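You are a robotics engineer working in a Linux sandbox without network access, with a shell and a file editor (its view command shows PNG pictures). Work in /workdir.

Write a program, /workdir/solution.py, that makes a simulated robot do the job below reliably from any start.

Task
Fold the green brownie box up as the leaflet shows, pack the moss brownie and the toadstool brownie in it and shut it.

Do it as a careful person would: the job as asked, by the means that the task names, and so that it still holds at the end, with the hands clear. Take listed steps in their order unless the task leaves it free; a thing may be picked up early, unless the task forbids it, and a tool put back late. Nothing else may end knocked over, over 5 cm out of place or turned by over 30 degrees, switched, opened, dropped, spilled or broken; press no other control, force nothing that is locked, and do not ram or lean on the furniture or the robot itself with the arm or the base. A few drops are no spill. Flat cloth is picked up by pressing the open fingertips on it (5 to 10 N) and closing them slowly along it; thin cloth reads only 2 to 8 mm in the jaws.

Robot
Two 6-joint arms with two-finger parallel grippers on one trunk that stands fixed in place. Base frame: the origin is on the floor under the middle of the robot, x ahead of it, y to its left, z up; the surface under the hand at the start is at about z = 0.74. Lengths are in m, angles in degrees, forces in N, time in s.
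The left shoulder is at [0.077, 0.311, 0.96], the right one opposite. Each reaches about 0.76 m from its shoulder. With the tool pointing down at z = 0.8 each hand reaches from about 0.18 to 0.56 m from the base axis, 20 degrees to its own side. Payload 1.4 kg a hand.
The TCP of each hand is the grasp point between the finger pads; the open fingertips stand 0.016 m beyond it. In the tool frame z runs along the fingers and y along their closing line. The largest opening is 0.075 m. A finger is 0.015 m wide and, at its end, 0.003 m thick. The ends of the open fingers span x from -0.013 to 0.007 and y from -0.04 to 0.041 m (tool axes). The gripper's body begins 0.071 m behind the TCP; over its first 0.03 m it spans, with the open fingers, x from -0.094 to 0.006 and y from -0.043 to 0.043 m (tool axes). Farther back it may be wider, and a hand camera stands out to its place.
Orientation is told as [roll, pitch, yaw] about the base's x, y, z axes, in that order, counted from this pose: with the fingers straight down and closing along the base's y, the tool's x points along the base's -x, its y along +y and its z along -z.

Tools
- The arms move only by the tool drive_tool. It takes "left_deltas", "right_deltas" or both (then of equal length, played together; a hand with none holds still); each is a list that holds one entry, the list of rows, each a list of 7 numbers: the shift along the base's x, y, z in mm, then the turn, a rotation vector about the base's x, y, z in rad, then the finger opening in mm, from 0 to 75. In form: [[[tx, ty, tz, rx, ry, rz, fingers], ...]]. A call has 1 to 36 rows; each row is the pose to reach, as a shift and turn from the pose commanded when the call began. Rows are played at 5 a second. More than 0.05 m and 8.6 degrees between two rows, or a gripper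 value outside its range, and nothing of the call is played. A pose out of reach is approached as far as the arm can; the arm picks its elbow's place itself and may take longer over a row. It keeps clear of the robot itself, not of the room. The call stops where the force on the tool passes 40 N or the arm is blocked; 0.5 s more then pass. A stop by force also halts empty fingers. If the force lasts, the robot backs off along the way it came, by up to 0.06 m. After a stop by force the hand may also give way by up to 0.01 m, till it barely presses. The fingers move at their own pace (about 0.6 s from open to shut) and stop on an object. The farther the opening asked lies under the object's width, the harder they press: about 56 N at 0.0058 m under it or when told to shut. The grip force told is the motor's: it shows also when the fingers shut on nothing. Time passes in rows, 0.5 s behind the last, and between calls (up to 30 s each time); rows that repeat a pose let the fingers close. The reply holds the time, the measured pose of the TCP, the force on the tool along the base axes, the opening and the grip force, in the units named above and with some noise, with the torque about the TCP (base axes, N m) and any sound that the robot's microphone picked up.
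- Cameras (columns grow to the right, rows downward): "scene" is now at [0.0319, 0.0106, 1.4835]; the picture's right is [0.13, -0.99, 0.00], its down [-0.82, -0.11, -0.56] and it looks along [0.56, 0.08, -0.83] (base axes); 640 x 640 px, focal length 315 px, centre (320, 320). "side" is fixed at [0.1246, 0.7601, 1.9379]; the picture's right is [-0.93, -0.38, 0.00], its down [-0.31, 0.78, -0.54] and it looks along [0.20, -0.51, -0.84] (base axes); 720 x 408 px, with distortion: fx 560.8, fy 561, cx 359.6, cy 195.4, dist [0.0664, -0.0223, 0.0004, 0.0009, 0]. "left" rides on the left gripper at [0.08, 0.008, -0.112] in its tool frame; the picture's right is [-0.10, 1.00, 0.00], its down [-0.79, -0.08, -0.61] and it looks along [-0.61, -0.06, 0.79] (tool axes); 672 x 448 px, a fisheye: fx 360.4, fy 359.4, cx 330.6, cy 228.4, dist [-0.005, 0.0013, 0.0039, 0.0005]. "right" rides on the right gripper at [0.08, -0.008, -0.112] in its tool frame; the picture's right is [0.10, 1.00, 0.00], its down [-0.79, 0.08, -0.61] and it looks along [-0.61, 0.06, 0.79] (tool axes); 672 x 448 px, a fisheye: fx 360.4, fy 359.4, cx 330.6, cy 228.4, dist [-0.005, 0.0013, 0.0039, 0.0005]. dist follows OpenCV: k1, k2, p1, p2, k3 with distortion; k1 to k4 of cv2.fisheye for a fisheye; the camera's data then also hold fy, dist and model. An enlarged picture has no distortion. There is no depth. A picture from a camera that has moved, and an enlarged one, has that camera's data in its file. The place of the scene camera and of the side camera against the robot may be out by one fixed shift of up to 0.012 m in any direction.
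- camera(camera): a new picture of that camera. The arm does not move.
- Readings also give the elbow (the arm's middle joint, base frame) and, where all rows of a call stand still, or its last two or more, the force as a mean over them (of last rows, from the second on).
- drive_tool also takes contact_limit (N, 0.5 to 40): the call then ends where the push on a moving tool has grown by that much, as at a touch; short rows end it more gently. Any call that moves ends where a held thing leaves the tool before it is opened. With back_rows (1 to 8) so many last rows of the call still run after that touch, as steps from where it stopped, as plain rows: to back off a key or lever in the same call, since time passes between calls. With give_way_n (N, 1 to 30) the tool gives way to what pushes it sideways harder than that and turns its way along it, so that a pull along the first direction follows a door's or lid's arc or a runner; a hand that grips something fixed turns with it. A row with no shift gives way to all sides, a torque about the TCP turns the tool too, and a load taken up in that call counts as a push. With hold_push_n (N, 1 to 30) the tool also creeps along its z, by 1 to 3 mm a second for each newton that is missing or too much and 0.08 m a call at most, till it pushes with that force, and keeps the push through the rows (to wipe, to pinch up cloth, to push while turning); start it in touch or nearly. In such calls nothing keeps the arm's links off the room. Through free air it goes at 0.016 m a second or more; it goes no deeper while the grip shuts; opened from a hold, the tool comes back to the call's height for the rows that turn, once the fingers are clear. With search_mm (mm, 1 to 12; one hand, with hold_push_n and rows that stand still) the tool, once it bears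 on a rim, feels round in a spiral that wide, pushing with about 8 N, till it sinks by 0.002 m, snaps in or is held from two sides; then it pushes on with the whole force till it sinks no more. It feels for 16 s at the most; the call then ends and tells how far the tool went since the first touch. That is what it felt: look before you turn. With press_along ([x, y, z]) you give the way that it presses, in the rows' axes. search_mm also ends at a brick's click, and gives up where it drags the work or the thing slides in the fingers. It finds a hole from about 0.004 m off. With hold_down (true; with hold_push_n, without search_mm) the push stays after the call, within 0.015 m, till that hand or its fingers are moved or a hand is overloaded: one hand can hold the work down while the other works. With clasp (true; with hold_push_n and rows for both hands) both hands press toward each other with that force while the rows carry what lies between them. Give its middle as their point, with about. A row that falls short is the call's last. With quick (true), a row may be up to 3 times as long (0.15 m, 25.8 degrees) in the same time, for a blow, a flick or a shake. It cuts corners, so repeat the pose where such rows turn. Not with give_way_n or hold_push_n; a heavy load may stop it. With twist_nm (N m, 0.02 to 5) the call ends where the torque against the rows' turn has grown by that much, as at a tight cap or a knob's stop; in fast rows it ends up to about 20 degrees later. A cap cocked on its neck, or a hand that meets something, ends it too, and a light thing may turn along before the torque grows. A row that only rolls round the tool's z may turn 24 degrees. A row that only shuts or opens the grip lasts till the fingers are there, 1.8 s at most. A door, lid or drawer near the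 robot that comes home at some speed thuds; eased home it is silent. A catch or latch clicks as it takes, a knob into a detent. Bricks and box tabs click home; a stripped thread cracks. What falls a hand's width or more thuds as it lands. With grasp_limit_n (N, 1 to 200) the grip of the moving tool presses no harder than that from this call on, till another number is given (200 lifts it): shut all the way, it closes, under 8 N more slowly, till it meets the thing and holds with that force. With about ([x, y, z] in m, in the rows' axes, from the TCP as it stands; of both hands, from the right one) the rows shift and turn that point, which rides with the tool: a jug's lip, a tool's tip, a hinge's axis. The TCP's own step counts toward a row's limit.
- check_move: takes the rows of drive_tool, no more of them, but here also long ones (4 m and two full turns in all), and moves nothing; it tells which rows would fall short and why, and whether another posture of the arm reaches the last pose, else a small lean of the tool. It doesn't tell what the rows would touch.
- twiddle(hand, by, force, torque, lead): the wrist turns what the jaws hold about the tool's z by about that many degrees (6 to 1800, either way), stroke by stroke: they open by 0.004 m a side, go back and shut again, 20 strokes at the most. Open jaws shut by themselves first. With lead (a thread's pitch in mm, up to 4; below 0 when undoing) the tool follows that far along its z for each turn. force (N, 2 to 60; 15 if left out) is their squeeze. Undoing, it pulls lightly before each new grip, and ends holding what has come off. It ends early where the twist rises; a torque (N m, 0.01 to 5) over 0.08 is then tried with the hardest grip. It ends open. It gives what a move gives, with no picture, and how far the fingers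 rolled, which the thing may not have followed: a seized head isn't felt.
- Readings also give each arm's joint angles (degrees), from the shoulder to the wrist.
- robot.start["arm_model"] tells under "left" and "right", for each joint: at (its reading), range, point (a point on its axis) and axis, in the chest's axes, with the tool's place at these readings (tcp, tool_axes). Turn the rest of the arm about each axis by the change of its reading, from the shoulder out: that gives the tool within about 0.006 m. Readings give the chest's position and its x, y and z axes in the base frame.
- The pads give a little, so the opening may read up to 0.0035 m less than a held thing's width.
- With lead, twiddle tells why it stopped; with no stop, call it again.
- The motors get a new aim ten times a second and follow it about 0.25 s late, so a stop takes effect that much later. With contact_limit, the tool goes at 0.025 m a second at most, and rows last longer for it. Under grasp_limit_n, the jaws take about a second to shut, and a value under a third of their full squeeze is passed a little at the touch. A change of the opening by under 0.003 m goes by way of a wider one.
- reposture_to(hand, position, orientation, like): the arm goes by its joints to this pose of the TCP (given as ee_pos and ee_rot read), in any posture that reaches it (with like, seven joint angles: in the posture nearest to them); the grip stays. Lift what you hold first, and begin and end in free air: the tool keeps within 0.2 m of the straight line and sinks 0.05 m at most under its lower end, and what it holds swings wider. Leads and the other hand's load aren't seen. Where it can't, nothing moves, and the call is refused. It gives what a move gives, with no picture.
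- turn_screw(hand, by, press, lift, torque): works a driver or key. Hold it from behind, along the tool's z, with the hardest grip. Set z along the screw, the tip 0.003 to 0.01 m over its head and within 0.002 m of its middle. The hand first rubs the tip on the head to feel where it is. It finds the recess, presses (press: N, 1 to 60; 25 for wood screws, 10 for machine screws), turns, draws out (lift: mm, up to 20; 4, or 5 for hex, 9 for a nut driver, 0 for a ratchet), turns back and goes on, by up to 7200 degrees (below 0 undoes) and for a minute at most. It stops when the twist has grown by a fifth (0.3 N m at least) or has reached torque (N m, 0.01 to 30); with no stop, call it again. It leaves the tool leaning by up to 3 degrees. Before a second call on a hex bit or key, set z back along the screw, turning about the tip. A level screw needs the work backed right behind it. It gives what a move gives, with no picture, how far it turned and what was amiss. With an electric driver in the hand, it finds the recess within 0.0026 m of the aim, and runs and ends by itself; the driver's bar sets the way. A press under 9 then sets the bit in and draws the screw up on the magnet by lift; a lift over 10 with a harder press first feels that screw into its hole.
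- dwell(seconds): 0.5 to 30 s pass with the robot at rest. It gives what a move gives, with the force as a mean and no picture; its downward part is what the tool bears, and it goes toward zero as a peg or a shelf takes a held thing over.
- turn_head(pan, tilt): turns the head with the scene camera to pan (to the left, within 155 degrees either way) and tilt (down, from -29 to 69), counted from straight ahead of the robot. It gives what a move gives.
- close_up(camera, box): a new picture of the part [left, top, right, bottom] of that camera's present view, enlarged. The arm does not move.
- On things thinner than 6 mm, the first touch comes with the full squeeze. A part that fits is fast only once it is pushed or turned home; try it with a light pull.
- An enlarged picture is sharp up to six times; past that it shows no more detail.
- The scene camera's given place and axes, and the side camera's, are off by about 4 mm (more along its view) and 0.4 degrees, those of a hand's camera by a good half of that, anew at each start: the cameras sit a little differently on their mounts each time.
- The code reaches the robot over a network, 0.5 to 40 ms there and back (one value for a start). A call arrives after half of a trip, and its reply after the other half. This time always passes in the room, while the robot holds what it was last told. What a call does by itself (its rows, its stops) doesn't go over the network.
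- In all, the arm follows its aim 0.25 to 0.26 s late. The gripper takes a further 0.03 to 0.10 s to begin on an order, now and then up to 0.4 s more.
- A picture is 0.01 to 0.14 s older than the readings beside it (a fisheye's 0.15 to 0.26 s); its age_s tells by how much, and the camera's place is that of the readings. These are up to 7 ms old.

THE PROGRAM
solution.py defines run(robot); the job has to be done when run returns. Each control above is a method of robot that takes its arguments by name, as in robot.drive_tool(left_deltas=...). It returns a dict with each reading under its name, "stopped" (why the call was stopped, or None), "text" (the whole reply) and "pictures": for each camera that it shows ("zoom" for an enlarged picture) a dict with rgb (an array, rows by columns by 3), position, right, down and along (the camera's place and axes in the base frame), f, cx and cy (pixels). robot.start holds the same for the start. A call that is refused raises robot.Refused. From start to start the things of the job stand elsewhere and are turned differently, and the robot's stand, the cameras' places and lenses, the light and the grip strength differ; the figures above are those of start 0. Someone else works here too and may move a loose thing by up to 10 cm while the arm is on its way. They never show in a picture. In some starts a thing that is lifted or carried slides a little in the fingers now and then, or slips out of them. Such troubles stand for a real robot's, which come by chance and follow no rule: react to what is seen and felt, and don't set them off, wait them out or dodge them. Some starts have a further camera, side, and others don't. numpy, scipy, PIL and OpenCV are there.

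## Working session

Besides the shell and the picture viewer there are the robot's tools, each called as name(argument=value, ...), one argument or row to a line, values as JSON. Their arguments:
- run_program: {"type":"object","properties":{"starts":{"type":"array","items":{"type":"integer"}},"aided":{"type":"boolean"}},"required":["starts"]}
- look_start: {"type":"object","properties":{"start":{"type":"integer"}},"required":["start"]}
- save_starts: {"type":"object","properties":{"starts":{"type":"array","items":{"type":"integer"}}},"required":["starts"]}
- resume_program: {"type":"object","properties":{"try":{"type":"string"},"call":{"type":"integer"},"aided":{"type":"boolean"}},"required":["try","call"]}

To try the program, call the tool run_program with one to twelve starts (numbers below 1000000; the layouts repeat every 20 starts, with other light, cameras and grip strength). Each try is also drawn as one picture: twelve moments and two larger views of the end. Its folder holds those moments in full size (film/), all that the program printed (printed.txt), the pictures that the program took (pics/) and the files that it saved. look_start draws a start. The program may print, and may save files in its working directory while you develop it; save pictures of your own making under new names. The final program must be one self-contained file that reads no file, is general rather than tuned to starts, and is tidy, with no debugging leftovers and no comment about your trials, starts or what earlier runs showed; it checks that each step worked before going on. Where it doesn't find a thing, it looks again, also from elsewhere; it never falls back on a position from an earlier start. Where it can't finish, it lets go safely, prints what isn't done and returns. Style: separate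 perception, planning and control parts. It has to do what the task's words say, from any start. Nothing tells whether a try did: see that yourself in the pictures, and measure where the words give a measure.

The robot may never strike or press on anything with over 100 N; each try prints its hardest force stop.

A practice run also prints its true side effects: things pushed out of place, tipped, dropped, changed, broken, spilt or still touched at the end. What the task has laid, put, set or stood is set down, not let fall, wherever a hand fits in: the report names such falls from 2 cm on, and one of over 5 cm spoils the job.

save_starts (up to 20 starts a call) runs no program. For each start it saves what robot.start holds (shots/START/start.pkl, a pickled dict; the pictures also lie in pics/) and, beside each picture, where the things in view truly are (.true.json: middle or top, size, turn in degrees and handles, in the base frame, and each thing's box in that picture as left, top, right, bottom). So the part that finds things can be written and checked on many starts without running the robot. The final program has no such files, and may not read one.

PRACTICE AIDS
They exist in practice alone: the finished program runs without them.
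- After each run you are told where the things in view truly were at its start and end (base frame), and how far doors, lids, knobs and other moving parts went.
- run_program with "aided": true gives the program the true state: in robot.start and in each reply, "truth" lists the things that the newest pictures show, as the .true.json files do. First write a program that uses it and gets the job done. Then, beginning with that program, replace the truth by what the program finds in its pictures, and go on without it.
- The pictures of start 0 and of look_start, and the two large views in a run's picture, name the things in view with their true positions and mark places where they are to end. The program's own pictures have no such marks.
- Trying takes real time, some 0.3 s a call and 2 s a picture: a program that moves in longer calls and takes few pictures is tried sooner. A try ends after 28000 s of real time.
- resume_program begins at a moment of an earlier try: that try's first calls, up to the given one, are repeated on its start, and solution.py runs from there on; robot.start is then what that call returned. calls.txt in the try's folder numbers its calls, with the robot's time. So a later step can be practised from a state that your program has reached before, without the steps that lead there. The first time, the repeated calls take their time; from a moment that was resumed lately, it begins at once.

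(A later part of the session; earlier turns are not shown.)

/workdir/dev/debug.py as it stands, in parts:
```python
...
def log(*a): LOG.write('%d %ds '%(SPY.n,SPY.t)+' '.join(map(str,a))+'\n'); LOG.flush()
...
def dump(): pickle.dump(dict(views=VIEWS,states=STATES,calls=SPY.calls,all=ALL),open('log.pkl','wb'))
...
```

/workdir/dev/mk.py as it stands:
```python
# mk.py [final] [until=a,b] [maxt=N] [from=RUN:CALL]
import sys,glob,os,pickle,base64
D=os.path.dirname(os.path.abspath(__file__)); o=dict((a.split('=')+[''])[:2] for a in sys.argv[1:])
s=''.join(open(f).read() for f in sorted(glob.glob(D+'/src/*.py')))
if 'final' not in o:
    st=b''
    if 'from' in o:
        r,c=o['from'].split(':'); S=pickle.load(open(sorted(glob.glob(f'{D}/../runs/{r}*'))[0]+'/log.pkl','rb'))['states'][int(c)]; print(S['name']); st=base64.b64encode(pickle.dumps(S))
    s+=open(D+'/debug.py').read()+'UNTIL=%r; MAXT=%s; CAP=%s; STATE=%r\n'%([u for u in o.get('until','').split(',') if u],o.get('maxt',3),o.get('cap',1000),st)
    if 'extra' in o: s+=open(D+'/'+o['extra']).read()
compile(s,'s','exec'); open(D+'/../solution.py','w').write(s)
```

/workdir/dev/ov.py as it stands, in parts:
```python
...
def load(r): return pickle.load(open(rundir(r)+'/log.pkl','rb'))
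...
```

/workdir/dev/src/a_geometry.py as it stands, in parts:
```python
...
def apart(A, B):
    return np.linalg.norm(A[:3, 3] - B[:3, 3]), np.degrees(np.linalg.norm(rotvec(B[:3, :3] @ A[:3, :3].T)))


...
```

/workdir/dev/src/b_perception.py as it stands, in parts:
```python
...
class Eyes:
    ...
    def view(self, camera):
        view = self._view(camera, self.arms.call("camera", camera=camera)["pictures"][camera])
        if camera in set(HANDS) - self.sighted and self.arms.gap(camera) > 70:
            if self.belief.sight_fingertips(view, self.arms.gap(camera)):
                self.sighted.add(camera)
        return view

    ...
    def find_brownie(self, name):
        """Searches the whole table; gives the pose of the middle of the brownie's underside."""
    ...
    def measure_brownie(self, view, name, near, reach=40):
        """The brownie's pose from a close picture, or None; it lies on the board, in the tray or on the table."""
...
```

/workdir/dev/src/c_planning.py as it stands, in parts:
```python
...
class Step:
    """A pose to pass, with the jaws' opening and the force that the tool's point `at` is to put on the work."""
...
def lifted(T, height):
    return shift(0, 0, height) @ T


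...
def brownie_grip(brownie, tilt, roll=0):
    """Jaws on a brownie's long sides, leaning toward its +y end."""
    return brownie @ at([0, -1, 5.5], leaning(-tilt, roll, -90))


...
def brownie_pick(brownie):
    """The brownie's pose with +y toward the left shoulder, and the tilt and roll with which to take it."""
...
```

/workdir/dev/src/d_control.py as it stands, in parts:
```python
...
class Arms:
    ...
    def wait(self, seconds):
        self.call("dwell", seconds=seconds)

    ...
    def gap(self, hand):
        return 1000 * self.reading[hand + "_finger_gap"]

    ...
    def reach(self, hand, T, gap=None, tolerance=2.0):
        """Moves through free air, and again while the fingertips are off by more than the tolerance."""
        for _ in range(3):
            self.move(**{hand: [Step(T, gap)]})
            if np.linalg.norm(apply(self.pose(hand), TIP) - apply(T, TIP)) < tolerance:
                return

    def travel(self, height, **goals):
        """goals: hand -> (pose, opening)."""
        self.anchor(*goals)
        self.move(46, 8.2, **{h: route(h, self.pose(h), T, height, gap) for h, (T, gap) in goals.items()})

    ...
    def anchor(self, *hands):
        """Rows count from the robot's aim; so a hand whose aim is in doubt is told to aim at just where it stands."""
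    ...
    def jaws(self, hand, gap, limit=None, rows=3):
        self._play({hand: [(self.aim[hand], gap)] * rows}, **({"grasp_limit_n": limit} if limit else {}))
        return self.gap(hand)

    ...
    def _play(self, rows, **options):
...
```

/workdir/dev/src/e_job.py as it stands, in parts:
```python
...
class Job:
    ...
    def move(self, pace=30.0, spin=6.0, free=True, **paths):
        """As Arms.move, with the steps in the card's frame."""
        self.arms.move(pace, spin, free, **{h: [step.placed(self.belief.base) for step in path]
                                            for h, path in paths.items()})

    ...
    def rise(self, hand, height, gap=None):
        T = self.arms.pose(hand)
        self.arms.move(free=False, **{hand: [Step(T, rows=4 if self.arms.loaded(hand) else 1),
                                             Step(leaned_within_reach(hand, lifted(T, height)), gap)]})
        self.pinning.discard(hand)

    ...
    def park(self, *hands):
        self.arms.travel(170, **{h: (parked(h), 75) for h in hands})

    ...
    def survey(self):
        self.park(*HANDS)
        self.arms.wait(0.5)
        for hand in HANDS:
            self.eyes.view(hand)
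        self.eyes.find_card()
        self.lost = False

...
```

```bash
cd /workdir; for r in runs/066*; do echo $r; grep " G " $r/log.txt | cut -d' ' -f1,4- | sed 's/stopped in //; s/(left hand): the held//' | cut -c1-150; done
```

```text
runs/066_start11217
31 moss direct 2.8s 40.3/7.7 41.8/0.1 41.8/0.0 41.8/0.2 41.8/0.2
53 toad direct 1.6s 42.5/3.4 42.5/4.2 42.5/4.4 42.5/4.0 42.5/4.5
78 moss ramp 3.5s 42.2/3.0 42.2/3.4 42.2/2.9 42.2/3.4 42.2/2.8
103 toad ramp 2.5s 40.0/5.9 42.2/0.0 42.2/0.1 42.2/0.1 42.2/0.0
126 moss direct 2.7s 45.3/0.0 41.5/0.0 41.5/0.1 41.5/0.1 41.5/0.2
142 toad direct 1.6s 42.2/4.1 STOP row 4  t 42.2/3.3
161 moss ramp 2.5s 45.3/0.1 41.5/0.1 41.5/0.0 41.5/0.1 41.5/0.2
186 toad ramp 3.1s 40.3/5.7 41.8/0.0 41.8/0.1 41.8/0.1 41.8/0.4
218 moss direct 41:40.9/1.3 40:43.4/0.1 39:41.8/0.0 38:36.6/5.3 37:36.3/7.7 36:49.6/0.0 35:35.0/1.5
254 toad ramp 41:40.9/7.0 40:39.4/15.4 39:38.7/0.4 38:37.8/1.6 37:30.7/18.1 36:36.9/5.6 35:28.5/19.2
runs/066_start2301
27 moss direct 1.3s 42.8/3.4 42.8/4.0 42.8/4.3 42.8/3.8 42.8/4.5
49 toad direct 1.5s 42.6/4.3 42.4/3.9 42.4/3.7 42.4/4.1 42.4/3.9
73 moss ramp 2.6s 42.8/4.3 42.6/3.6 42.6/3.9 42.6/3.4 42.6/3.6
91 toad ramp 2.5s 42.1/4.6 STOP row 3  t 42.1/4.7
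112 moss direct 1.3s 42.8/4.0 42.8/3.5 42.8/4.2 42.8/3.9 42.8/3.5
134 toad direct 1.3s 42.6/4.1 42.6/3.9 42.6/3.4 42.6/3.5 42.4/4.1
155 moss ramp 2.6s 42.6/4.3 42.4/3.5 42.4/4.2 42.4/4.2 42.4/4.3
176 toad ramp 1.9s 42.4/4.6 42.4/4.1 42.4/4.1 42.4/4.6 42.4/4.1
202 moss direct 41:42.0/4.5 40:41.3/6.0 39:40.6/6.6 38:39.3/8.9 37:38.9/9.3 36:37.8/9.0 35:36.7/10.3
235 toad ramp 41:41.3/1.3 40:39.8/1.9 39:39.3/3.0 38:38.4/3.9 37:37.0/1.6 36:35.2/4.2 35:35.2/4.0
runs/066_start3402
29 moss direct 2.3s 44.9/0.0 42.1/0.0 42.1/0.0 42.1/0.1 42.1/0.5
50 toad direct 2.7s 42.6/0.0 41.6/0.0 41.6/0.1 41.6/0.0 41.6/0.1
71 moss ramp 3.0s 45.3/1.6 41.9/0.1 41.9/0.0 41.9/0.1 41.9/0.4
90 toad ramp 1.8s 42.1/1.6 41.9/0.0 41.9/0.1 41.9/0.0 41.9/0.1
110 moss direct 1.3s 42.6/3.2 42.6/3.9 42.6/4.4 42.6/3.4 42.6/3.7
131 toad direct 2.1s 42.3/0.9 42.1/0.0 42.1/0.1 42.1/0.1 42.1/0.1
152 moss ramp 3.1s 41.2/6.2 41.9/0.0 41.9/0.0 41.9/0.0 41.9/0.2
171 toad ramp 1.8s 41.9/1.0 41.9/0.1 41.9/0.0 41.9/0.1 41.6/0.0
198 moss direct 41:41.9/5.8 40:40.9/7.7 39:39.1/8.1 38:37.5/8.6 37:37.7/7.1 36:37.3/8.6 35:35.9/7.4
229 toad ramp 41:40.9/1.0 40:40.3/1.8 39:39.1/2.3 38:37.5/3.1 37:37.3/3.7 36:36.3/4.6 35:35.4/0.3
runs/066_start4504
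23 moss direct 1.4s 42.8/4.2 STOP row 9  t 41.9/0.0
47 toad direct 1.3s 42.8/4.3 42.6/3.4 42.6/3.9 42.6/3.2 42.6/4.0
71 moss ramp 2.5s 42.6/5.0 42.6/3.8 42.6/4.0 42.6/3.9 42.6/4.4
98 toad ramp 3.0s 43.6/7.0 42.4/4.2 42.4/4.2 42.5/4.1 42.5/3.9
120 moss direct 1.3s 42.9/4.7 42.6/3.4 42.6/3.8 42.6/3.1 42.8/4.5
145 toad direct 1.3s 42.6/4.6 42.5/3.8 42.5/4.6 42.5/4.3 42.6/4.5
169 moss ramp 2.6s 42.5/5.3 42.4/4.6 42.4/4.3 42.4/4.2 42.5/4.8
195 toad ramp 2.6s 42.5/5.1 42.4/4.1 42.4/3.8 42.4/4.6 42.4/4.2
223 moss direct 41:42.1/5.1 40:41.2/6.6 39:40.6/7.0 38:39.0/8.7 37:38.6/8.3 36:37.3/8.3 35:36.9/9.4
258 toad ramp 41:41.9/5.6 40:40.3/7.0 39:39.3/8.0 38:38.1/1.8 37:36.7/2.3 36:35.7/2.9 35:35.4/3.7
runs/066_start5605
32 moss direct 1.3s 42.6/4.0 42.6/3.8 42.6/3.7 42.6/3.4 42.6/3.8
51 toad direct 1.5s 42.6/4.5 42.6/4.2 42.6/4.5 42.6/4.0 42.6/4.4
76 moss ramp 2.7s 41.8/5.6 41.8/4.3 42.2/4.9 41.8/4.7 41.8/4.5
97 toad ramp 2.7s 41.4/4.8 42.6/4.5 42.6/4.1 42.6/3.5 42.6/3.7
119 moss direct 1.4s 42.6/4.5 42.6/2.9 42.6/3.3 42.6/4.0 42.6/4.0
139 toad direct 1.5s 42.6/4.2 42.6/4.3 42.6/4.3 42.6/4.4 42.6/3.9
162 moss ramp 2.6s 41.4/4.9 41.8/0.0 41.8/0.1 41.8/0.0 41.8/0.3
184 toad ramp 2.4s 42.6/4.5 42.2/4.4 42.2/4.1 42.2/4.0 42.2/4.1
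214 moss direct 41:41.8/4.9 40:41.0/6.0 39:39.9/6.0 38:39.1/7.1 37:38.4/7.1 36:37.2/6.1 35:36.5/7.0
247 toad ramp 41:42.6/10.0 40:39.9/2.2 39:39.1/1.4 38:38.4/1.2 37:35.7/4.6 36:35.7/5.1 35:35.3/4.3
runs/066_start6707
28 moss direct 1.5s 42.6/4.1 42.6/4.1 42.6/3.5 42.6/4.3 42.6/3.7
47 toad direct 1.3s 42.6/4.4 42.2/4.1 42.2/3.9 42.2/4.0 42.2/4.5
69 moss ramp 2.5s 41.9/5.4 42.2/4.4 42.2/4.4 42.2/4.2 42.2/4.3
90 toad ramp 3.8s 42.2/2.4 42.2/2.2 42.2/2.1 41.9/2.0 41.9/2.2
110 moss direct 1.5s 42.6/3.6 42.6/4.0 42.6/3.6 42.6/4.3 42.6/3.5
133 toad direct 2.2s 42.2/2.6 41.9/2.2 41.9/1.7 41.9/1.7 41.9/1.9
155 moss ramp 3.1s 41.9/4.8 41.6/0.1 41.6/0.1 41.6/0.1 41.6/0.0
175 toad ramp 2.2s 42.2/1.3 41.9/0.0 41.9/0.0 41.9/0.0 41.9/0.1
204 moss direct 41:41.6/4.7 40:40.6/5.9 39:40.3/7.5 38:38.7/8.5 37:38.1/8.6 36:36.2/7.1 35:35.2/1.3
234 toad ramp 41:41.3/1.4 40:39.4/1.9 39:39.0/1.2 38:38.1/0.6 37:35.8/2.9 36:36.5/9.2 35:35.2/1.5
```

```bash
cd /workdir; python3 - <<'E'
import pickle,glob
d=pickle.load(open('runs/066_start11217/log.pkl','rb'))
seen=set()
for n,name,k,rep,wh in d['calls']:
    if name not in seen: seen.add(name); print(name,list(rep)[:30])
for r in ('11217','3402'):
  d=pickle.load(open('runs/066_start%s/log.pkl'%r,'rb')); t=0; o=''
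  for n,name,k,rep,wh in d['calls']:
    if name=='drive_tool' and 'left_deltas' in k and n<75:
        g=[round(x[6],1) for x in k['left_deltas'][0]]
        o+='%d:%g(%d,%.1fs)>%.1f/%.1f '%(n,g[-1],len(g),rep['clock']-t,rep['left_finger_gap']*1000,rep['left_grip_force'])
    t=rep.get('clock',t)
  print(r,o)
E
grep -l check_move dev/*.py | head -3; grep -h -m2 -A3 "check_move" runs/00*/printed.txt | head
```

```text
drive_tool ['stopped', 'clock', 'left_ee_pos', 'left_ee_rot', 'left_contact_force', 'left_moment', 'left_finger_gap', 'left_grip_force', 'left_joint angles', 'left_elbow', 'right_ee_pos', 'right_ee_rot', 'right_contact_force', 'right_moment', 'right_finger_gap', 'right_grip_force', 'right_joint angles', 'right_elbow', "left joints allow a turn about the tool's z of", "right joints allow a turn about the tool's z of", 'chest position', 'chest axes', 'head pan, tilt']
dwell ['stopped', 'clock', 'left_ee_pos', 'left_ee_rot', 'left_contact_force', 'left_mean force', 'left_moment', 'left_finger_gap', 'left_grip_force', 'left_joint angles', 'left_elbow', 'right_ee_pos', 'right_ee_rot', 'right_contact_force', 'right_mean force', 'right_moment', 'right_finger_gap', 'right_grip_force', 'right_joint angles', 'right_elbow', 'chest position', 'chest axes', 'head pan, tilt']
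camera ['stopped', 'taken']
turn_head ['stopped', 'clock', 'left_ee_pos', 'left_ee_rot', 'left_contact_force', 'left_moment', 'left_finger_gap', 'left_grip_force', 'left_joint angles', 'left_elbow', 'right_ee_pos', 'right_ee_rot', 'right_contact_force', 'right_moment', 'right_finger_gap', 'right_grip_force', 'right_joint angles', 'right_elbow', 'chest position', 'chest axes', 'head pan, tilt']
close_up ['stopped', '3.15 times; it has an f, cx and cy of its own']
reposture_to ['stopped', 'clock', 'left_ee_pos', 'left_ee_rot', 'left_contact_force', 'left_moment', 'left_finger_gap', 'left_grip_force', 'left_joint angles', 'left_elbow', 'right_ee_pos', 'right_ee_rot', 'right_contact_force', 'right_moment', 'right_finger_gap', 'right_grip_force', 'right_joint angles', 'right_elbow', 'chest position', 'chest axes', 'head pan, tilt']
11217 1:75(8,2.2s)>75.0/0.0 9:75(2,1.8s)>75.0/0.0 14:72(18,4.3s)>71.9/0.0 17:72(2,1.0s)>71.9/0.0 18:72(2,1.0s)>71.9/0.0 19:72(2,0.9s)>71.9/0.0 20:72(4,1.3s)>71.9/0.1 21:42(3,1.3s)>45.3/0.2 22:42(2,1.5s)>40.3/7.7 24:42(10,2.6s)>41.8/0.1 27:42(9,2.4s)>41.8/0.2 28:42(2,0.9s)>41.8/0.1 29:42(5,1.5s)>41.8/0.2 30:60(3,1.4s)>59.5/0.0 31:60(5,1.5s)>59.8/0.1 32:75(19,4.4s)>74.7/0.1 37:72(19,4.5s)>71.6/0.1 40:72(2,1.2s)>71.6/0.0 41:72(2,0.9s)>71.6/0.1 42:72(4,1.3s)>71.6/0.1 43:42(3,1.6s)>42.5/3.4 44:42(12,2.9s)>42.5/4.2 47:42(11,2.8s)>42.5/4.0 48:42(2,1.0s)>42.5/4.3 49:42(2,0.9s)>42.5/4.1 50:42(2,0.9s)>42.5/3.7 51:42(5,1.5s)>42.5/4.5 52:60(3,1.4s)>60.5/0.0 53:60(5,1.5s)>60.5/0.0 54:75(19,4.4s)>75.0/0.1 59:72(18,4.3s)>71.9/0.0 62:72(2,1.1s)>71.9/0.1 63:72(2,1.1s)>71.9/0.1 64:72(2,0.9s)>71.9/0.2 65:72(4,1.5s)>71.9/0.1 66:42(5,2.6s)>42.2/2.8 67:42(1,0.9s)>42.2/3.0 69:42(10,2.5s)>42.2/3.4 72:42(9,2.4s)>42.2/3.4 73:42(2,1.1s)>42.2/3.5 74:42(2,1.0s)>42.2/3.1 
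3402 1:75(12,3.0s)>75.0/0.1 9:75(2,1.7s)>75.0/0.3 14:72(10,2.6s)>72.0/0.0 17:72(2,1.0s)>72.0/0.0 18:72(4,1.3s)>72.0/0.1 19:42(3,1.4s)>44.9/1.2 20:42(1,0.9s)>44.9/0.0 22:42(19,4.3s)>42.1/0.0 25:42(19,4.4s)>42.1/0.1 26:42(2,1.0s)>42.1/0.0 27:42(5,1.5s)>42.1/0.5 28:60(3,2.2s)>60.3/0.0 29:60(4,1.3s)>60.3/0.0 30:75(11,2.7s)>75.0/0.1 35:72(11,2.9s)>72.0/0.1 38:72(2,1.0s)>72.0/0.1 39:72(4,1.3s)>72.0/0.1 40:42(3,1.3s)>44.9/1.2 41:42(2,1.4s)>42.6/0.0 43:42(20,4.5s)>41.6/0.0 46:42(19,4.4s)>41.6/0.0 47:42(2,0.9s)>41.6/0.0 48:42(5,1.5s)>41.6/0.1 49:60(3,1.3s)>59.6/0.1 50:60(4,1.3s)>59.6/0.0 51:75(12,3.0s)>74.5/0.0 56:72(10,2.6s)>74.5/0.0 59:72(2,1.0s)>74.5/0.1 60:72(4,1.3s)>74.5/0.1 61:42(5,1.8s)>44.6/0.1 62:42(1,1.2s)>45.3/1.6 64:42(19,4.4s)>41.9/0.1 67:42(19,4.3s)>41.9/0.1 68:42(2,0.9s)>41.9/0.1 69:42(5,1.6s)>41.9/0.4 70:60(3,2.1s)>59.8/0.1 71:60(4,1.3s)>59.8/0.1 72:75(11,2.8s)>75.0/0.0 
dev/e12.py
dev/lib0.py
```

```bash
cd /workdir; cat > dev/x32.py <<'E'

def _exp(s,tries=8):
    s.survey(); A=s.arms
    def gf(): return '%.1f/%.1f'%(A.gap('left'),A.reading['left_grip_force'])
    def take(name):
        s.park('left'); b=s.eyes.find_brownie(name)
        for _ in range(3):
            b,tilt,roll=brownie_pick(b)
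            A.travel(110,left=(lifted(brownie_grip(b,tilt,roll),40),72)); A.wait(.5)
            e,b=b,s.eyes.measure_brownie(s.eyes.view('left'),name,b,110)
            d,a=apart(e,b)
            if d<15 and a<10: break
        g=brownie_grip(b,tilt,roll); A.reach('left',lifted(g,20)); A.move(free=False,left=[Step(g,rows=3)]); return g
    def cycle(g,pre,o,lim,rows=3):
        A.carrying=False; A.jaws('left',pre,200,rows=2)
        if 'left' in A.adrift: A.anchor('left'); A.move(free=False,left=[Step(g)])
        A.carrying=True; out=[]; t=SPY.t
        try:
            A._play({'left':[(A.aim['left'],o)]*rows},grasp_limit_n=lim); out+=['%.1fs'%(SPY.t-t),gf()]
            T=A.aim['left']; A._play({'left':[(lifted(T,z),o) for z in (6,12,12,12,12,6,0,0)]}); out.append(gf())
        except Stumble as x: out+=['S'+''.join(re.findall(r'row (\d+)',str(x))),gf()]
        A.carrying=False; log('G',pre,o,lim,*out)
        if pre<55: A.jaws('left',62,200,rows=1)
    try:
        g=take('moss brownie')
        for k in range(11):
            for v in ((72,42,200),(72,41,200),(52,41.5,200),(60,43,200)): cycle(g,*v)
        A.jaws('left',66,200); s.rise('left',60); g=take('toadstool brownie')
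        for k in range(10):
            for v in ((60,0,1,5),(60,0,2,5),(52,0,2.5,5)): cycle(g,*v)
        A.jaws('left',66,200); s.rise('left',60)
    finally: dump()
Job.run=_exp
E
python3 dev/mk.py extra=x32.py
```

```text
(no output)
```

run_program(
  starts=[6707,11217,3402,5605,2301],
)

```text
start 6707: the program ran to its end; ended at 420 s after 300 calls; force stops 0; side effects: none; picture: runs/067_start6707/film.png
truly, at the start (base frame, m): green brownie box middle [0.272, -0.033, 0.741], turned 167.0 degrees; moss brownie middle [0.417, 0.313, 0.758], turned 108.0 degrees; green brownie box inside top [0.272, -0.034, 0.743], turned 167.0 degrees; toadstool brownie middle [0.303, 0.275, 0.758], turned 108.0 degrees; green brownie box lid flap middle [0.208, -0.32, 0.741], turned to -0.0 degrees (shut 90.0, open 0.0); green brownie box left lid wing middle [0.316, -0.252, 0.741], turned to 0.0 degrees (shut 90.0, open 0.0); green brownie box lid middle [0.229, -0.229, 0.741], turned to -0.0 degrees (shut 90.0, open 0.0); marble brownie board middle [0.36, 0.294, 0.744], turned 108.0 degrees; forked fir half middle [0.408, 0.458, 0.788], turned -90.0 degrees; green brownie box left back ear middle [0.352, -0.15, 0.741], turned to 0.0 degrees (shut 90.0, open 0.0); green brownie box inner wall middle [0.31, 0.136, 0.741], turned to -0.0 degrees (shut 90.0, open 0.0); green brownie box right lid wing middle [0.14, -0.213, 0.741], turned to 0.0 degrees (shut 90.0, open 0.0); cottage fence middle [0.358, 0.475, 0.771], turned -90.0 degrees; green brownie box back wall middle [0.25, -0.133, 0.741], turned to -0.0 degrees (shut 90.0, open 0.0); pointed fir half middle [0.458, 0.458, 0.792], turned -90.0 degrees; green brownie box wall top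 middle [0.302, 0.102, 0.741], turned to -0.0 degrees (shut 90.0, open 0.0)
truly, at the end (base frame, m): green brownie box middle [0.272, -0.033, 0.741], turned 167.0 degrees; moss brownie middle [0.413, 0.312, 0.758], turned 108.0 degrees; green brownie box inside top [0.272, -0.034, 0.743], turned 167.0 degrees; toadstool brownie middle [0.242, 0.253, 0.757], turned 86.0 degrees; marble brownie board middle [0.36, 0.294, 0.744], turned 108.0 degrees; green brownie box inner wall middle [0.31, 0.136, 0.741], turned to -0.0 degrees (shut 90.0, open 0.0); green brownie box wall top middle [0.302, 0.102, 0.741], turned to -0.0 degrees (shut 90.0, open 0.0); forked fir half middle [0.408, 0.458, 0.788], turned -90.0 degrees; cottage fence middle [0.358, 0.475, 0.771], turned -90.0 degrees; green brownie box front wall middle [0.295, 0.068, 0.741], turned to -0.0 degrees (shut 90.0, open 0.0); green brownie box right front ear middle [0.193, 0.085, 0.741], turned to -0.0 degrees (shut 90.0, open 0.0); green brownie box lid flap middle [0.208, -0.32, 0.741], turned to -0.0 degrees (shut 90.0, open 0.0); pointed fir half middle [0.458, 0.458, 0.792], turned -90.0 degrees; wafer ridge roll middle [0.248, 0.52, 0.76], turned 0.0 degrees; green brownie box left front ear middle [0.394, 0.04, 0.741], turned to -0.0 degrees (shut 90.0, open 0.0); marble wafer board middle [0.248, 0.52, 0.748], turned -90.0 degrees
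truly, parts that move: green brownie box lid flap turns from 90 (shut) to 0 (open) degrees: -0 at the start, -0 to -0 on the way, -0 at the end; green brownie box left lid wing turns from 90 (shut) to 0 (open) degrees: 0 at the start, 0 to 0 on the way, 0 at the end; green brownie box lid turns from 90 (shut) to 0 (open) degrees: -0 at the start, -0 to -0 on the way, -0 at the end; green brownie box left back ear turns from 90 (shut) to 0 (open) degrees: 0 at the start, 0 to 0 on the way, 0 at the end; green brownie box inner wall turns from 90 (shut) to 0 (open) degrees: -0 at the start, -0 to -0 on the way, -0 at the end; green brownie box right lid wing turns from 90 (shut) to 0 (open) degrees: 0 at the start, 0 to 0 on the way, 0 at the end; green brownie box back wall turns from 90 (shut) to 0 (open) degrees: -0 at the start, -0 to -0 on the way, -0 at the end; green brownie box wall top turns from 90 (shut) to 0 (open) degrees: -0 at the start, -0 to -0 on the way, -0 at the end

start 11217: the program ran to its end; ended at 441 s after 298 calls; force stops 0; side effects: bake moss broken; picture: runs/067_start11217/film.png
truly, at the start (base frame, m): green brownie box middle [0.352, -0.173, 0.741], turned -165.0 degrees; moss brownie middle [0.553, 0.045, 0.758], turned -7.0 degrees; green brownie box inside top [0.352, -0.175, 0.743], turned -165.0 degrees; toadstool brownie middle [0.568, 0.164, 0.758], turned -7.0 degrees; cottage door middle [0.408, 0.422, 0.775], turned -90.0 degrees; forked fir half middle [0.458, 0.412, 0.788], turned -90.0 degrees; wafer ridge roll middle [0.298, 0.37, 0.76], turned 0.0 degrees; pointed fir half middle [0.508, 0.412, 0.792], turned -90.0 degrees; marble wafer board middle [0.298, 0.37, 0.748], turned -90.0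 degrees; cottage fence middle [0.408, 0.325, 0.771], turned -90.0 degrees; fir drying rack middle [0.458, 0.36, 0.749], turned -90.0 degrees; forked fir half middle [0.458, 0.308, 0.788], turned -90.0 degrees; pointed fir half middle [0.508, 0.308, 0.792], turned -90.0 degrees; green brownie box right back ear middle [0.278, -0.294, 0.741], turned to 0.0 degrees (shut 90.0, open 0.0); green brownie box back wall middle [0.378, -0.273, 0.741], turned to -0.0 degrees (shut 90.0, open 0.0); green brownie box right side middle [0.252, -0.2, 0.741], turned to -0.0 degrees (shut 90.0, open 0.0)
truly, at the end (base frame, m): green brownie box middle [0.352, -0.173, 0.741], turned -165.0 degrees; moss brownie middle [0.549, 0.023, 0.758], turned -6.0 degrees; green brownie box inside top [0.352, -0.175, 0.743], turned -165.0 degrees; toadstool brownie middle [0.565, 0.161, 0.758], turned -8.0 degrees; marble brownie board middle [0.559, 0.103, 0.744], turned -7.0 degrees; pointed fir half middle [0.508, 0.308, 0.792], turned -90.0 degrees; forked fir half middle [0.458, 0.308, 0.788], turned -90.0 degrees; green brownie box right lid wing middle [0.317, -0.394, 0.741], turned to 0.0 degrees (shut 90.0, open 0.0); cottage fence middle [0.408, 0.325, 0.771], turned -90.0 degrees; fir drying rack middle [0.458, 0.36, 0.749], turned -90.0 degrees; green brownie box right back ear middle [0.278, -0.294, 0.741], turned to 0.0 degrees (shut 90.0, open 0.0); green brownie box lid middle [0.404, -0.368, 0.741], turned to -0.0 degrees (shut 90.0, open 0.0); green brownie box lid flap middle [0.428, -0.458, 0.741], turned to -0.0 degrees (shut 90.0, open 0.0); pointed fir half middle [0.508, 0.412, 0.792], turned -90.0 degrees; forked fir half middle [0.458, 0.412, 0.788], turned -90.0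 degrees; green brownie box left front ear middle [0.426, -0.052, 0.741], turned to -0.0 degrees (shut 90.0, open 0.0)
truly, parts that move: green brownie box right back ear turns from 90 (shut) to 0 (open) degrees: 0 at the start, 0 to 0 on the way, 0 at the end; green brownie box back wall turns from 90 (shut) to 0 (open) degrees: -0 at the start, -0 to -0 on the way, -0 at the end; green brownie box right side turns from 90 (shut) to 0 (open) degrees: -0 at the start, -0 to -0 on the way, -0 at the end; green brownie box right lid wing turns from 90 (shut) to 0 (open) degrees: 0 at the start, 0 to 0 on the way, 0 at the end; green brownie box lid turns from 90 (shut) to 0 (open) degrees: -0 at the start, -0 to -0 on the way, -0 at the end; green brownie box lid flap turns from 90 (shut) to 0 (open) degrees: -0 at the start, -0 to -0 on the way, -0 at the end; green brownie box left front ear turns from 90 (shut) to 0 (open) degrees: -0 at the start, -0 to -0 on the way, -0 at the end; green brownie box left side turns from 90 (shut) to 0 (open) degrees: -0 at the start, -0 to -0 on the way, -0 at the end

start 3402: the program ran to its end; ended at 412 s after 304 calls; force stops 0; side effects: none; picture: runs/067_start3402/film.png
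truly, at the start (base frame, m): green brownie box middle [0.368, -0.106, 0.741], turned -179.0 degrees; moss brownie middle [0.259, 0.208, 0.758], turned -93.0 degrees; green brownie box inside top [0.368, -0.108, 0.743], turned -179.0 degrees; toadstool brownie middle [0.379, 0.202, 0.758], turned -93.0 degrees; marble brownie board middle [0.319, 0.205, 0.744], turned -93.0 degrees; green brownie box right side middle [0.265, -0.109, 0.741], turned to -0.0 degrees (shut 90.0, open 0.0); green brownie box right front ear middle [0.263, -0.011, 0.741], turned to -0.0 degrees (shut 90.0, open 0.0); forked fir half middle [0.408, 0.358, 0.788], turned -90.0 degrees; cottage fence middle [0.358, 0.375, 0.771], turned -90.0 degrees; pointed fir half middle [0.458, 0.358, 0.792], turned -90.0 degrees; green brownie box front wall middle [0.366, -0.003, 0.741], turned to -0.0 degrees (shut 90.0, open 0.0); green brownie box right back ear middle [0.267, -0.206, 0.741], turned to 0.0 degrees (shut 90.0, open 0.0); green brownie box wall top middle [0.366, 0.032, 0.741], turned to -0.0 degrees (shut 90.0, open 0.0); green brownie box inner wall middle [0.365, 0.066, 0.741], turned to -0.0 degrees (shut 90.0, open 0.0); wafer ridge roll middle [0.248, 0.42, 0.76], turned 0.0 degrees; green brownie box back wall middle [0.371, -0.21, 0.741], turned to -0.0 degrees (shut 90.0, open 0.0)
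truly, at the end (base frame, m): green brownie box middle [0.368, -0.106, 0.741], turned -179.0 degrees; moss brownie middle [0.273, 0.205, 0.758], turned -93.0 degrees; green brownie box inside top [0.368, -0.108, 0.743], turned -179.0 degrees; toadstool brownie middle [0.375, 0.202, 0.758], turned -94.0 degrees; marble brownie board middle [0.319, 0.205, 0.744], turned -93.0 degrees; green brownie box inner wall middle [0.365, 0.066, 0.741], turned to -0.0 degrees (shut 90.0, open 0.0); forked fir half middle [0.408, 0.358, 0.788], turned -90.0 degrees; pointed fir half middle [0.458, 0.358, 0.792], turned -90.0 degrees; cottage fence middle [0.358, 0.375, 0.771], turned -90.0 degrees; green brownie box wall top middle [0.366, 0.032, 0.741], turned to -0.0 degrees (shut 90.0, open 0.0); green brownie box front wall middle [0.366, -0.003, 0.741], turned to -0.0 degrees (shut 90.0, open 0.0); green brownie box lid flap middle [0.375, -0.401, 0.741], turned to -0.0 degrees (shut 90.0, open 0.0); fir drying rack middle [0.408, 0.41, 0.749], turned -90.0 degrees; green brownie box right lid wing middle [0.282, -0.313, 0.741], turned to 0.0 degrees (shut 90.0, open 0.0); green brownie box left front ear middle [0.469, -0.007, 0.741], turned to -0.0 degrees (shut 90.0, open 0.0); green brownie box right front ear middle [0.263, -0.011, 0.741], turned to -0.0 degrees (shut 90.0, open 0.0)
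truly, parts that move: green brownie box right side turns from 90 (shut) to 0 (open) degrees: -0 at the start, -0 to -0 on the way, -0 at the end; green brownie box right front ear turns from 90 (shut) to 0 (open) degrees: -0 at the start, -0 to -0 on the way, -0 at the end; green brownie box front wall turns from 90 (shut) to 0 (open) degrees: -0 at the start, -0 to -0 on the way, -0 at the end; green brownie box right back ear turns from 90 (shut) to 0 (open) degrees: 0 at the start, 0 to 0 on the way, 0 at the end; green brownie box wall top turns from 90 (shut) to 0 (open) degrees: -0 at the start, -0 to -0 on the way, -0 at the end; green brownie box inner wall turns from 90 (shut) to 0 (open) degrees: -0 at the start, -0 to -0 on the way, -0 at the end; green brownie box back wall turns from 90 (shut) to 0 (open) degrees: -0 at the start, -0 to -0 on the way, -0 at the end; green brownie box lid flap turns from 90 (shut) to 0 (open) degrees: -0 at the start, -0 to -0 on the way, -0 at the end

start 5605: the program ran to its end; ended at 433 s after 302 calls; force stops 0; side effects: none; picture: runs/067_start5605/film.png
truly, at the start (base frame, m): green brownie box middle [0.331, -0.052, 0.741], turned -175.0 degrees; moss brownie middle [0.467, 0.325, 0.758], turned 103.0 degrees; green brownie box inside top [0.331, -0.054, 0.743], turned -175.0 degrees; toadstool brownie middle [0.35, 0.298, 0.758], turned 103.0 degrees; wafer ridge roll middle [0.298, 0.52, 0.76], turned 0.0 degrees; marble wafer board middle [0.298, 0.52, 0.748], turned -90.0 degrees; cottage door middle [0.408, 0.572, 0.775], turned -90.0 degrees; green brownie box right side middle [0.229, -0.062, 0.741], turned to -0.0 degrees (shut 90.0, open 0.0); green brownie box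 right front ear middle [0.22, 0.036, 0.741], turned to -0.0 degrees (shut 90.0, open 0.0); cottage fence middle [0.408, 0.475, 0.771], turned -90.0 degrees; green brownie box front wall middle [0.322, 0.051, 0.741], turned to -0.0 degrees (shut 90.0, open 0.0); forked fir half middle [0.458, 0.562, 0.788], turned -90.0 degrees; green brownie box right back ear middle [0.238, -0.159, 0.741], turned to 0.0 degrees (shut 90.0, open 0.0); green brownie box back wall middle [0.341, -0.155, 0.741], turned to -0.0 degrees (shut 90.0, open 0.0); green brownie box wall top middle [0.318, 0.086, 0.741], turned to -0.0 degrees (shut 90.0, open 0.0); forked fir half middle [0.458, 0.458, 0.788], turned -90.0 degrees
truly, at the end (base frame, m): green brownie box middle [0.331, -0.052, 0.741], turned -175.0 degrees; moss brownie middle [0.455, 0.322, 0.758], turned 102.0 degrees; green brownie box inside top [0.331, -0.054, 0.743], turned -175.0 degrees; toadstool brownie middle [0.302, 0.281, 0.758], turned 88.0 degrees; marble brownie board middle [0.408, 0.312, 0.744], turned 103.0 degrees; forked fir half middle [0.458, 0.458, 0.788], turned -90.0 degrees; cottage fence middle [0.408, 0.475, 0.771], turned -90.0 degrees; green brownie box inner wall middle [0.315, 0.12, 0.741], turned to -0.0 degrees (shut 90.0, open 0.0); pointed fir half middle [0.508, 0.458, 0.792], turned -90.0 degrees; green brownie box lid flap middle [0.359, -0.345, 0.741], turned to -0.0 degrees (shut 90.0, open 0.0); wafer ridge roll middle [0.298, 0.52, 0.76], turned 0.0 degrees; green brownie box wall top middle [0.318, 0.086, 0.741], turned to -0.0 degrees (shut 90.0, open 0.0); fir drying rack middle [0.458, 0.51, 0.749], turned -90.0 degrees; marble wafer board middle [0.298, 0.52, 0.748], turned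 -90.0 degrees; green brownie box right lid wing middle [0.26, -0.264, 0.741], turned to 0.0 degrees (shut 90.0, open 0.0); green brownie box front wall middle [0.322, 0.051, 0.741], turned to -0.0 degrees (shut 90.0, open 0.0)
truly, parts that move: green brownie box right side turns from 90 (shut) to 0 (open) degrees: -0 at the start, -0 to -0 on the way, -0 at the end; green brownie box right front ear turns from 90 (shut) to 0 (open) degrees: -0 at the start, -0 to -0 on the way, -0 at the end; green brownie box front wall turns from 90 (shut) to 0 (open) degrees: -0 at the start, -0 to -0 on the way, -0 at the end; green brownie box right back ear turns from 90 (shut) to 0 (open) degrees: 0 at the start, 0 to 0 on the way, 0 at the end; green brownie box back wall turns from 90 (shut) to 0 (open) degrees: -0 at the start, -0 to -0 on the way, -0 at the end; green brownie box wall top turns from 90 (shut) to 0 (open) degrees: -0 at the start, -0 to -0 on the way, -0 at the end; green brownie box lid flap turns from 90 (shut) to 0 (open) degrees: -0 at the start, -0 to -0 on the way, -0 at the end; green brownie box right lid wing turns from 90 (shut) to 0 (open) degrees: 0 at the start, 0 to 0 on the way, 0 at the end

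start 2301: the program ran to its end; ended at 411 s after 304 calls; force stops 0; side effects: bake moss broken; picture: runs/067_start2301/film.png
truly, at the start (base frame, m): green brownie box middle [0.27, -0.127, 0.741], turned -177.0 degrees; moss brownie middle [0.402, 0.192, 0.758], turned -113.0 degrees; green brownie box inside top [0.27, -0.129, 0.743], turned -177.0 degrees; toadstool brownie middle [0.513, 0.146, 0.758], turned -113.0 degrees; cottage door middle [0.358, 0.472, 0.775], turned -90.0 degrees; forked fir half middle [0.408, 0.462, 0.788], turned -90.0 degrees; pointed fir half middle [0.458, 0.462, 0.792], turned -90.0 degrees; green brownie box left side middle [0.373, -0.122, 0.741], turned to -0.0 degrees (shut 90.0, open 0.0); wafer ridge roll middle [0.248, 0.42, 0.76], turned 0.0 degrees; cottage fence middle [0.358, 0.375, 0.771], turned -90.0 degrees; green brownie box back wall middle [0.276, -0.23, 0.741], turned to -0.0 degrees (shut 90.0, open 0.0); green brownie box left back ear middle [0.378, -0.219, 0.741], turned to 0.0 degrees (shut 90.0, open 0.0); fir drying rack middle [0.408, 0.41, 0.749], turned -90.0 degrees; green brownie box front wall middle [0.265, -0.024, 0.741], turned to -0.0 degrees (shut 90.0, open 0.0); green brownie box left front ear middle [0.368, -0.024, 0.741], turned to -0.0 degrees (shut 90.0, open 0.0); forked fir half middle [0.408, 0.358, 0.788], turned -90.0 degrees
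truly, at the end (base frame, m): green brownie box middle [0.27, -0.127, 0.741], turned -177.0 degrees; moss brownie middle [0.389, 0.197, 0.758], turned -113.0 degrees; green brownie box inside top [0.27, -0.129, 0.743], turned -177.0 degrees; toadstool brownie middle [0.521, 0.155, 0.758], turned -112.0 degrees; marble brownie board middle [0.457, 0.166, 0.744], turned -113.0 degrees; green brownie box lid flap middle [0.286, -0.421, 0.741], turned to -0.0 degrees (shut 90.0, open 0.0); pointed fir half middle [0.458, 0.358, 0.792], turned -90.0 degrees; green brownie box lid middle [0.281, -0.328, 0.741], turned to -0.0 degrees (shut 90.0, open 0.0); forked fir half middle [0.408, 0.358, 0.788], turned -90.0 degrees; green brownie box right lid wing middle [0.191, -0.336, 0.741], turned to 0.0 degrees (shut 90.0, open 0.0); green brownie box left lid wing middle [0.371, -0.327, 0.741], turned to 0.0 degrees (shut 90.0, open 0.0); green brownie box left front ear middle [0.368, -0.024, 0.741], turned to -0.0 degrees (shut 90.0, open 0.0); cottage fence middle [0.358, 0.375, 0.771], turned -90.0 degrees; fir drying rack middle [0.408, 0.41, 0.749], turned -90.0 degrees; green brownie box back wall middle [0.276, -0.23, 0.741], turned to -0.0 degrees (shut 90.0, open 0.0); green brownie box inner wall middle [0.261, 0.045, 0.741], turned to -0.0 degrees (shut 90.0, open 0.0)
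truly, parts that move: green brownie box left side turns from 90 (shut) to 0 (open) degrees: -0 at the start, -0 to -0 on the way, -0 at the end; green brownie box back wall turns from 90 (shut) to 0 (open) degrees: -0 at the start, -0 to -0 on the way, -0 at the end; green brownie box left back ear turns from 90 (shut) to 0 (open) degrees: 0 at the start, 0 to 0 on the way, 0 at the end; green brownie box front wall turns from 90 (shut) to 0 (open) degrees: -0 at the start, -0 to -0 on the way, -0 at the end; green brownie box left front ear turns from 90 (shut) to 0 (open) degrees: -0 at the start, -0 to -0 on the way, -0 at the end; green brownie box lid flap turns from 90 (shut) to 0 (open) degrees: -0 at the start, -0 to -0 on the way, -0 at the end; green brownie box lid turns from 90 (shut) to 0 (open) degrees: -0 at the start, -0 to -0 on the way, -0 at the end; green brownie box right lid wing turns from 90 (shut) to 0 (open) degrees: 0 at the start, 0 to 0 on the way, 0 at the end
```

```bash
cd /workdir; cat > dev/gsum.py <<'E'
import sys,glob,collections
for r in sorted(glob.glob('runs/'+sys.argv[1]+'*')):
    D=collections.OrderedDict()
    for l in open(r+'/log.txt'):
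        w=l.split()
        if len(w)>5 and w[2]=='G':
            x=[y for y in w[6:] if not y.endswith('s')]
            if len(x)==2 and x[0][0]!='S' and abs(float(x[0].split('/')[0])-float(x[1].split('/')[0]))<.45: x=x[1:]
            D.setdefault(' '.join(w[3:6]),[]).append('>'.join(x))
    print(r)
    for k,v in D.items(): print(' ',k,':',' '.join(v))
E
python3 dev/gsum.py 067
```

```text
runs/067_start11217
  72 42 200 : S2>44.3/1.1 S3>45.3/0.1 S2>45.3/0.6 S3>42.5/2.4 42.2/1.5 42.2/1.7 42.5/1.0 41.8/1.1 41.8/1.0 41.8/0.8 41.8/0.6
  72 41 200 : S2>42.5/6.6 S2>44.3/0.5 S2>44.0/0.1 S2>44.0/0.2 S3>43.7/0.0 S3>40.9/2.2 39.1/2.0 S3>41.2/1.4 41.2/2.9 40.9/1.3 41.2/1.1
  52 41.5 200 : S2>44.3/1.5 S2>45.0/0.1 S2>44.6/0.1 S2>41.5/6.0 S3>44.3/0.0 41.5/1.0 41.8/0.9 41.2/1.7 41.2/0.9 41.2/1.9 41.5/0.1
  60 43 200 : S2>44.3/7.7 S2>44.6/7.0 S3>46.2/0.0 42.8/0.6 40.9/2.4>43.1/0.3 40.9/2.1>43.1/1.8 43.1/0.5 42.8/0.8 43.1/0.3 42.8/0.4 42.5/0.3
  60 0 1 : 47.7/0.9 48.7/1.2 47.1/1.0 47.4/1.2 47.1/1.1 47.4/1.2 48.4/1.6 47.1/1.0 48.0/0.7 48.0/0.9>44.0/3.1
  60 0 2 : 43.1/3.4 48.0/2.2>44.3/2.2 44.6/2.0 46.8/1.9 44.6/2.4 44.3/2.8 48.7/2.0 44.0/3.0 44.0/2.8 48.4/1.2
  52 0 2.5 : 49.3/1.8>45.6/2.8 49.3/2.3>45.6/1.8 45.0/2.1 45.0/2.2 46.2/2.1 45.6/2.2 45.0/2.8 44.3/3.1 45.3/2.1 49.6/1.4>44.3/3.0
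runs/067_start2301
  72 42 200 : 42.8/3.9 42.4/4.6 42.3/0.9 S3>42.0/1.1 42.4/1.7 S3>42.0/1.7 S3>41.8/1.1 42.1/0.6 S3>41.8/1.1 S3>41.8/0.9 S3>41.8/0.5
  72 41 200 : 41.8/5.3 S3>41.8/1.6 41.4/2.0 41.3/1.3 41.5/1.7 41.3/1.0 S3>41.3/2.4 41.3/1.9 S3>41.3/1.6 S3>41.1/1.9 S3>41.1/1.7
  52 41.5 200 : 42.6/4.9 S2>44.1/0.1 41.7/1.4 S3>41.5/1.3 S3>41.5/1.6 S3>41.5/1.9 S3>41.4/1.5 S3>41.5/1.7 S3>41.4/1.3 S3>41.4/1.1 S3>41.4/1.3
  60 43 200 : 43.8/3.4 S3>43.9/3.4 S3>42.8/0.7 43.3/0.6 42.8/0.6 S3>42.8/0.6 43.2/0.6 S3>42.8/1.0 S2>45.6/0.1 43.7/5.8>S2>42.8/0.9 43.0/1.2
  60 0 1 : 46.4/1.6 47.7/0.7 46.8/1.6 46.0/2.4 44.7/1.7 45.4/2.3 48.3/0.9 48.0/0.8 47.4/1.0 46.0/1.7
  60 0 2 : 45.1/2.4 44.5/2.2 43.2/3.6 40.9/5.6 44.4/2.8 44.9/2.2 44.9/2.2 44.5/2.5 44.9/2.4 42.4/4.0
  52 0 2.5 : 42.4/4.9 45.1/2.4 44.9/2.1 45.4/2.2 43.3/3.3 44.5/2.5 45.1/2.1 44.2/3.4 45.3/2.1 44.2/2.9
runs/067_start3402
  72 42 200 : S3>41.9/4.9 S2>45.3/0.7 42.1/4.5 S2>45.8/19.0 S3>44.4/0.0 S2>45.3/3.9 42.3/3.9 S3>44.9/0.0 S2>45.3/0.1 S2>44.4/0.0 S2>45.3/0.3
  72 41 200 : 41.6/5.5 S2>40.7/6.3 S3>40.7/6.0 41.6/4.6 41.4/5.1 S2>44.4/0.5 S3>43.7/0.4 41.6/5.1 S3>41.2/6.1 41.4/4.7 S2>44.2/0.5
  52 41.5 200 : S2>44.9/0.5 S2>44.9/0.7 S2>44.9/0.0 S2>44.4/0.0 42.1/4.0 S2>44.2/0.9 S2>44.9/0.0 S2>44.2/0.3 41.9/4.5 42.1/3.8 42.1/4.7
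  60 43 200 : 43.2/2.8 S2>45.3/2.8 S3>43.0/3.1 S3>43.0/3.6 43.2/3.3 S2>45.8/0.0 43.5/3.1 S2>46.0/0.5 43.2/2.6 S2>46.2/0.0 S2>46.2/0.1
  60 0 1 : 44.4/2.5 47.4/0.7 47.4/1.2 45.1/2.0 47.4/0.6 44.9/2.2 45.3/2.0 44.9/2.5 47.1/1.3 44.6/2.4
  60 0 2 : 42.8/3.7 43.9/2.8 43.9/2.8 43.7/3.2 43.9/2.7 44.4/2.8 46.0/1.5 44.4/2.3 43.7/2.8 43.5/3.2
  52 0 2.5 : 45.3/2.3 45.3/1.9 44.4/2.6 45.3/2.0 44.4/2.9 45.1/2.3 45.3/2.1 44.9/2.4 45.3/1.9 43.2/3.5
runs/067_start5605
  72 42 200 : 42.6/3.4 42.6/4.4 S3>44.8/16.0 42.6/3.6 42.2/4.0 S3>44.8/0.0 42.2/2.9 S3>44.8/0.0 42.2/3.1 S2>44.8/0.2 42.6/3.5
  72 41 200 : 41.4/5.4 41.4/5.0 41.8/4.6 41.4/5.0 S3>44.1/0.2 41.4/3.8 S3>44.1/0.1 41.4/4.0 S3>44.1/0.0 41.4/4.3 S3>41.0/4.7
  52 41.5 200 : 42.2/4.3 42.2/4.4 S2>44.5/3.6 42.2/3.7 41.8/3.8 42.2/3.6 41.8/3.6 42.2/3.8 41.8/3.7 S3>41.0/4.5 41.8/4.5
  60 43 200 : S2>46.0/0.0 43.7/3.2>S4>43.3/2.4 S3>42.9/3.2 43.3/2.5 43.3/3.1 S2>45.6/0.4 42.9/3.3>S1>43.3/3.1 S2>44.5/4.2 43.3/2.6 S2>46.0/0.0 43.3/2.3
  60 0 1 : S5>46.4/0.6 47.1/1.3 47.5/0.3 47.1/0.8 47.1/0.6 47.1/1.2 47.5/0.9 47.1/1.7 47.5/0.5 47.1/1.3
  60 0 2 : 43.3/2.7 43.7/2.8 44.1/2.8 44.1/2.4 44.5/1.7 44.1/2.3 43.3/3.3 44.1/3.1 43.3/3.1 0.0/6.7
  52 0 2.5 : 44.8/2.0 44.1/2.3 43.3/2.9 44.8/2.0 45.2/2.1 45.2/1.9 45.2/2.1 44.5/2.3 44.8/1.5 0.0/0.0
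runs/067_start6707
  72 42 200 : 42.6/3.3 42.2/4.6 42.2/4.6 42.6/3.9 S2>44.8/0.0 S2>44.8/2.3 S3>42.2/4.5 S3>45.4/0.0 S3>45.4/0.1 S3>44.5/0.1 42.2/3.3
  72 41 200 : 41.6/5.5 S3>44.2/1.1 S3>44.5/0.1 S2>41.3/5.1 41.6/4.8 41.9/4.4 41.9/4.9 S3>44.2/0.1 S3>43.8/0.1 41.6/4.3 S3>43.8/0.3
  52 41.5 200 : S2>42.2/6.6 41.9/4.5 42.2/4.1 41.9/4.2 S2>43.5/11.5 S2>44.2/0.1 S2>44.2/0.1 41.9/4.2 41.9/4.1 42.2/3.8 41.9/4.9
  60 43 200 : S2>45.4/0.0 S3>44.8/5.0 S2>45.8/0.7 43.5/2.8 S3>43.2/3.5 43.2/2.8 S3>43.2/3.3 43.5/3.5 43.2/2.9 S2>42.9/3.6 43.5/3.0
  60 0 1 : 48.3/1.1 44.8/1.9 43.2/3.7 47.4/0.8 45.1/2.5 47.4/0.9 47.4/1.6 47.4/1.4 47.4/0.9 45.8/1.7
  60 0 2 : 43.8/3.5 44.2/2.5 44.8/2.4 44.2/2.9 43.8/2.2 44.2/2.3 44.8/1.7 44.2/2.9 44.2/2.5 43.8/2.9
  52 0 2.5 : 45.4/2.1 43.5/2.8 43.2/3.3 45.4/2.2 45.4/2.7 45.4/1.9 44.2/2.3 41.6/5.6 43.5/3.2 0.0/33.8
```

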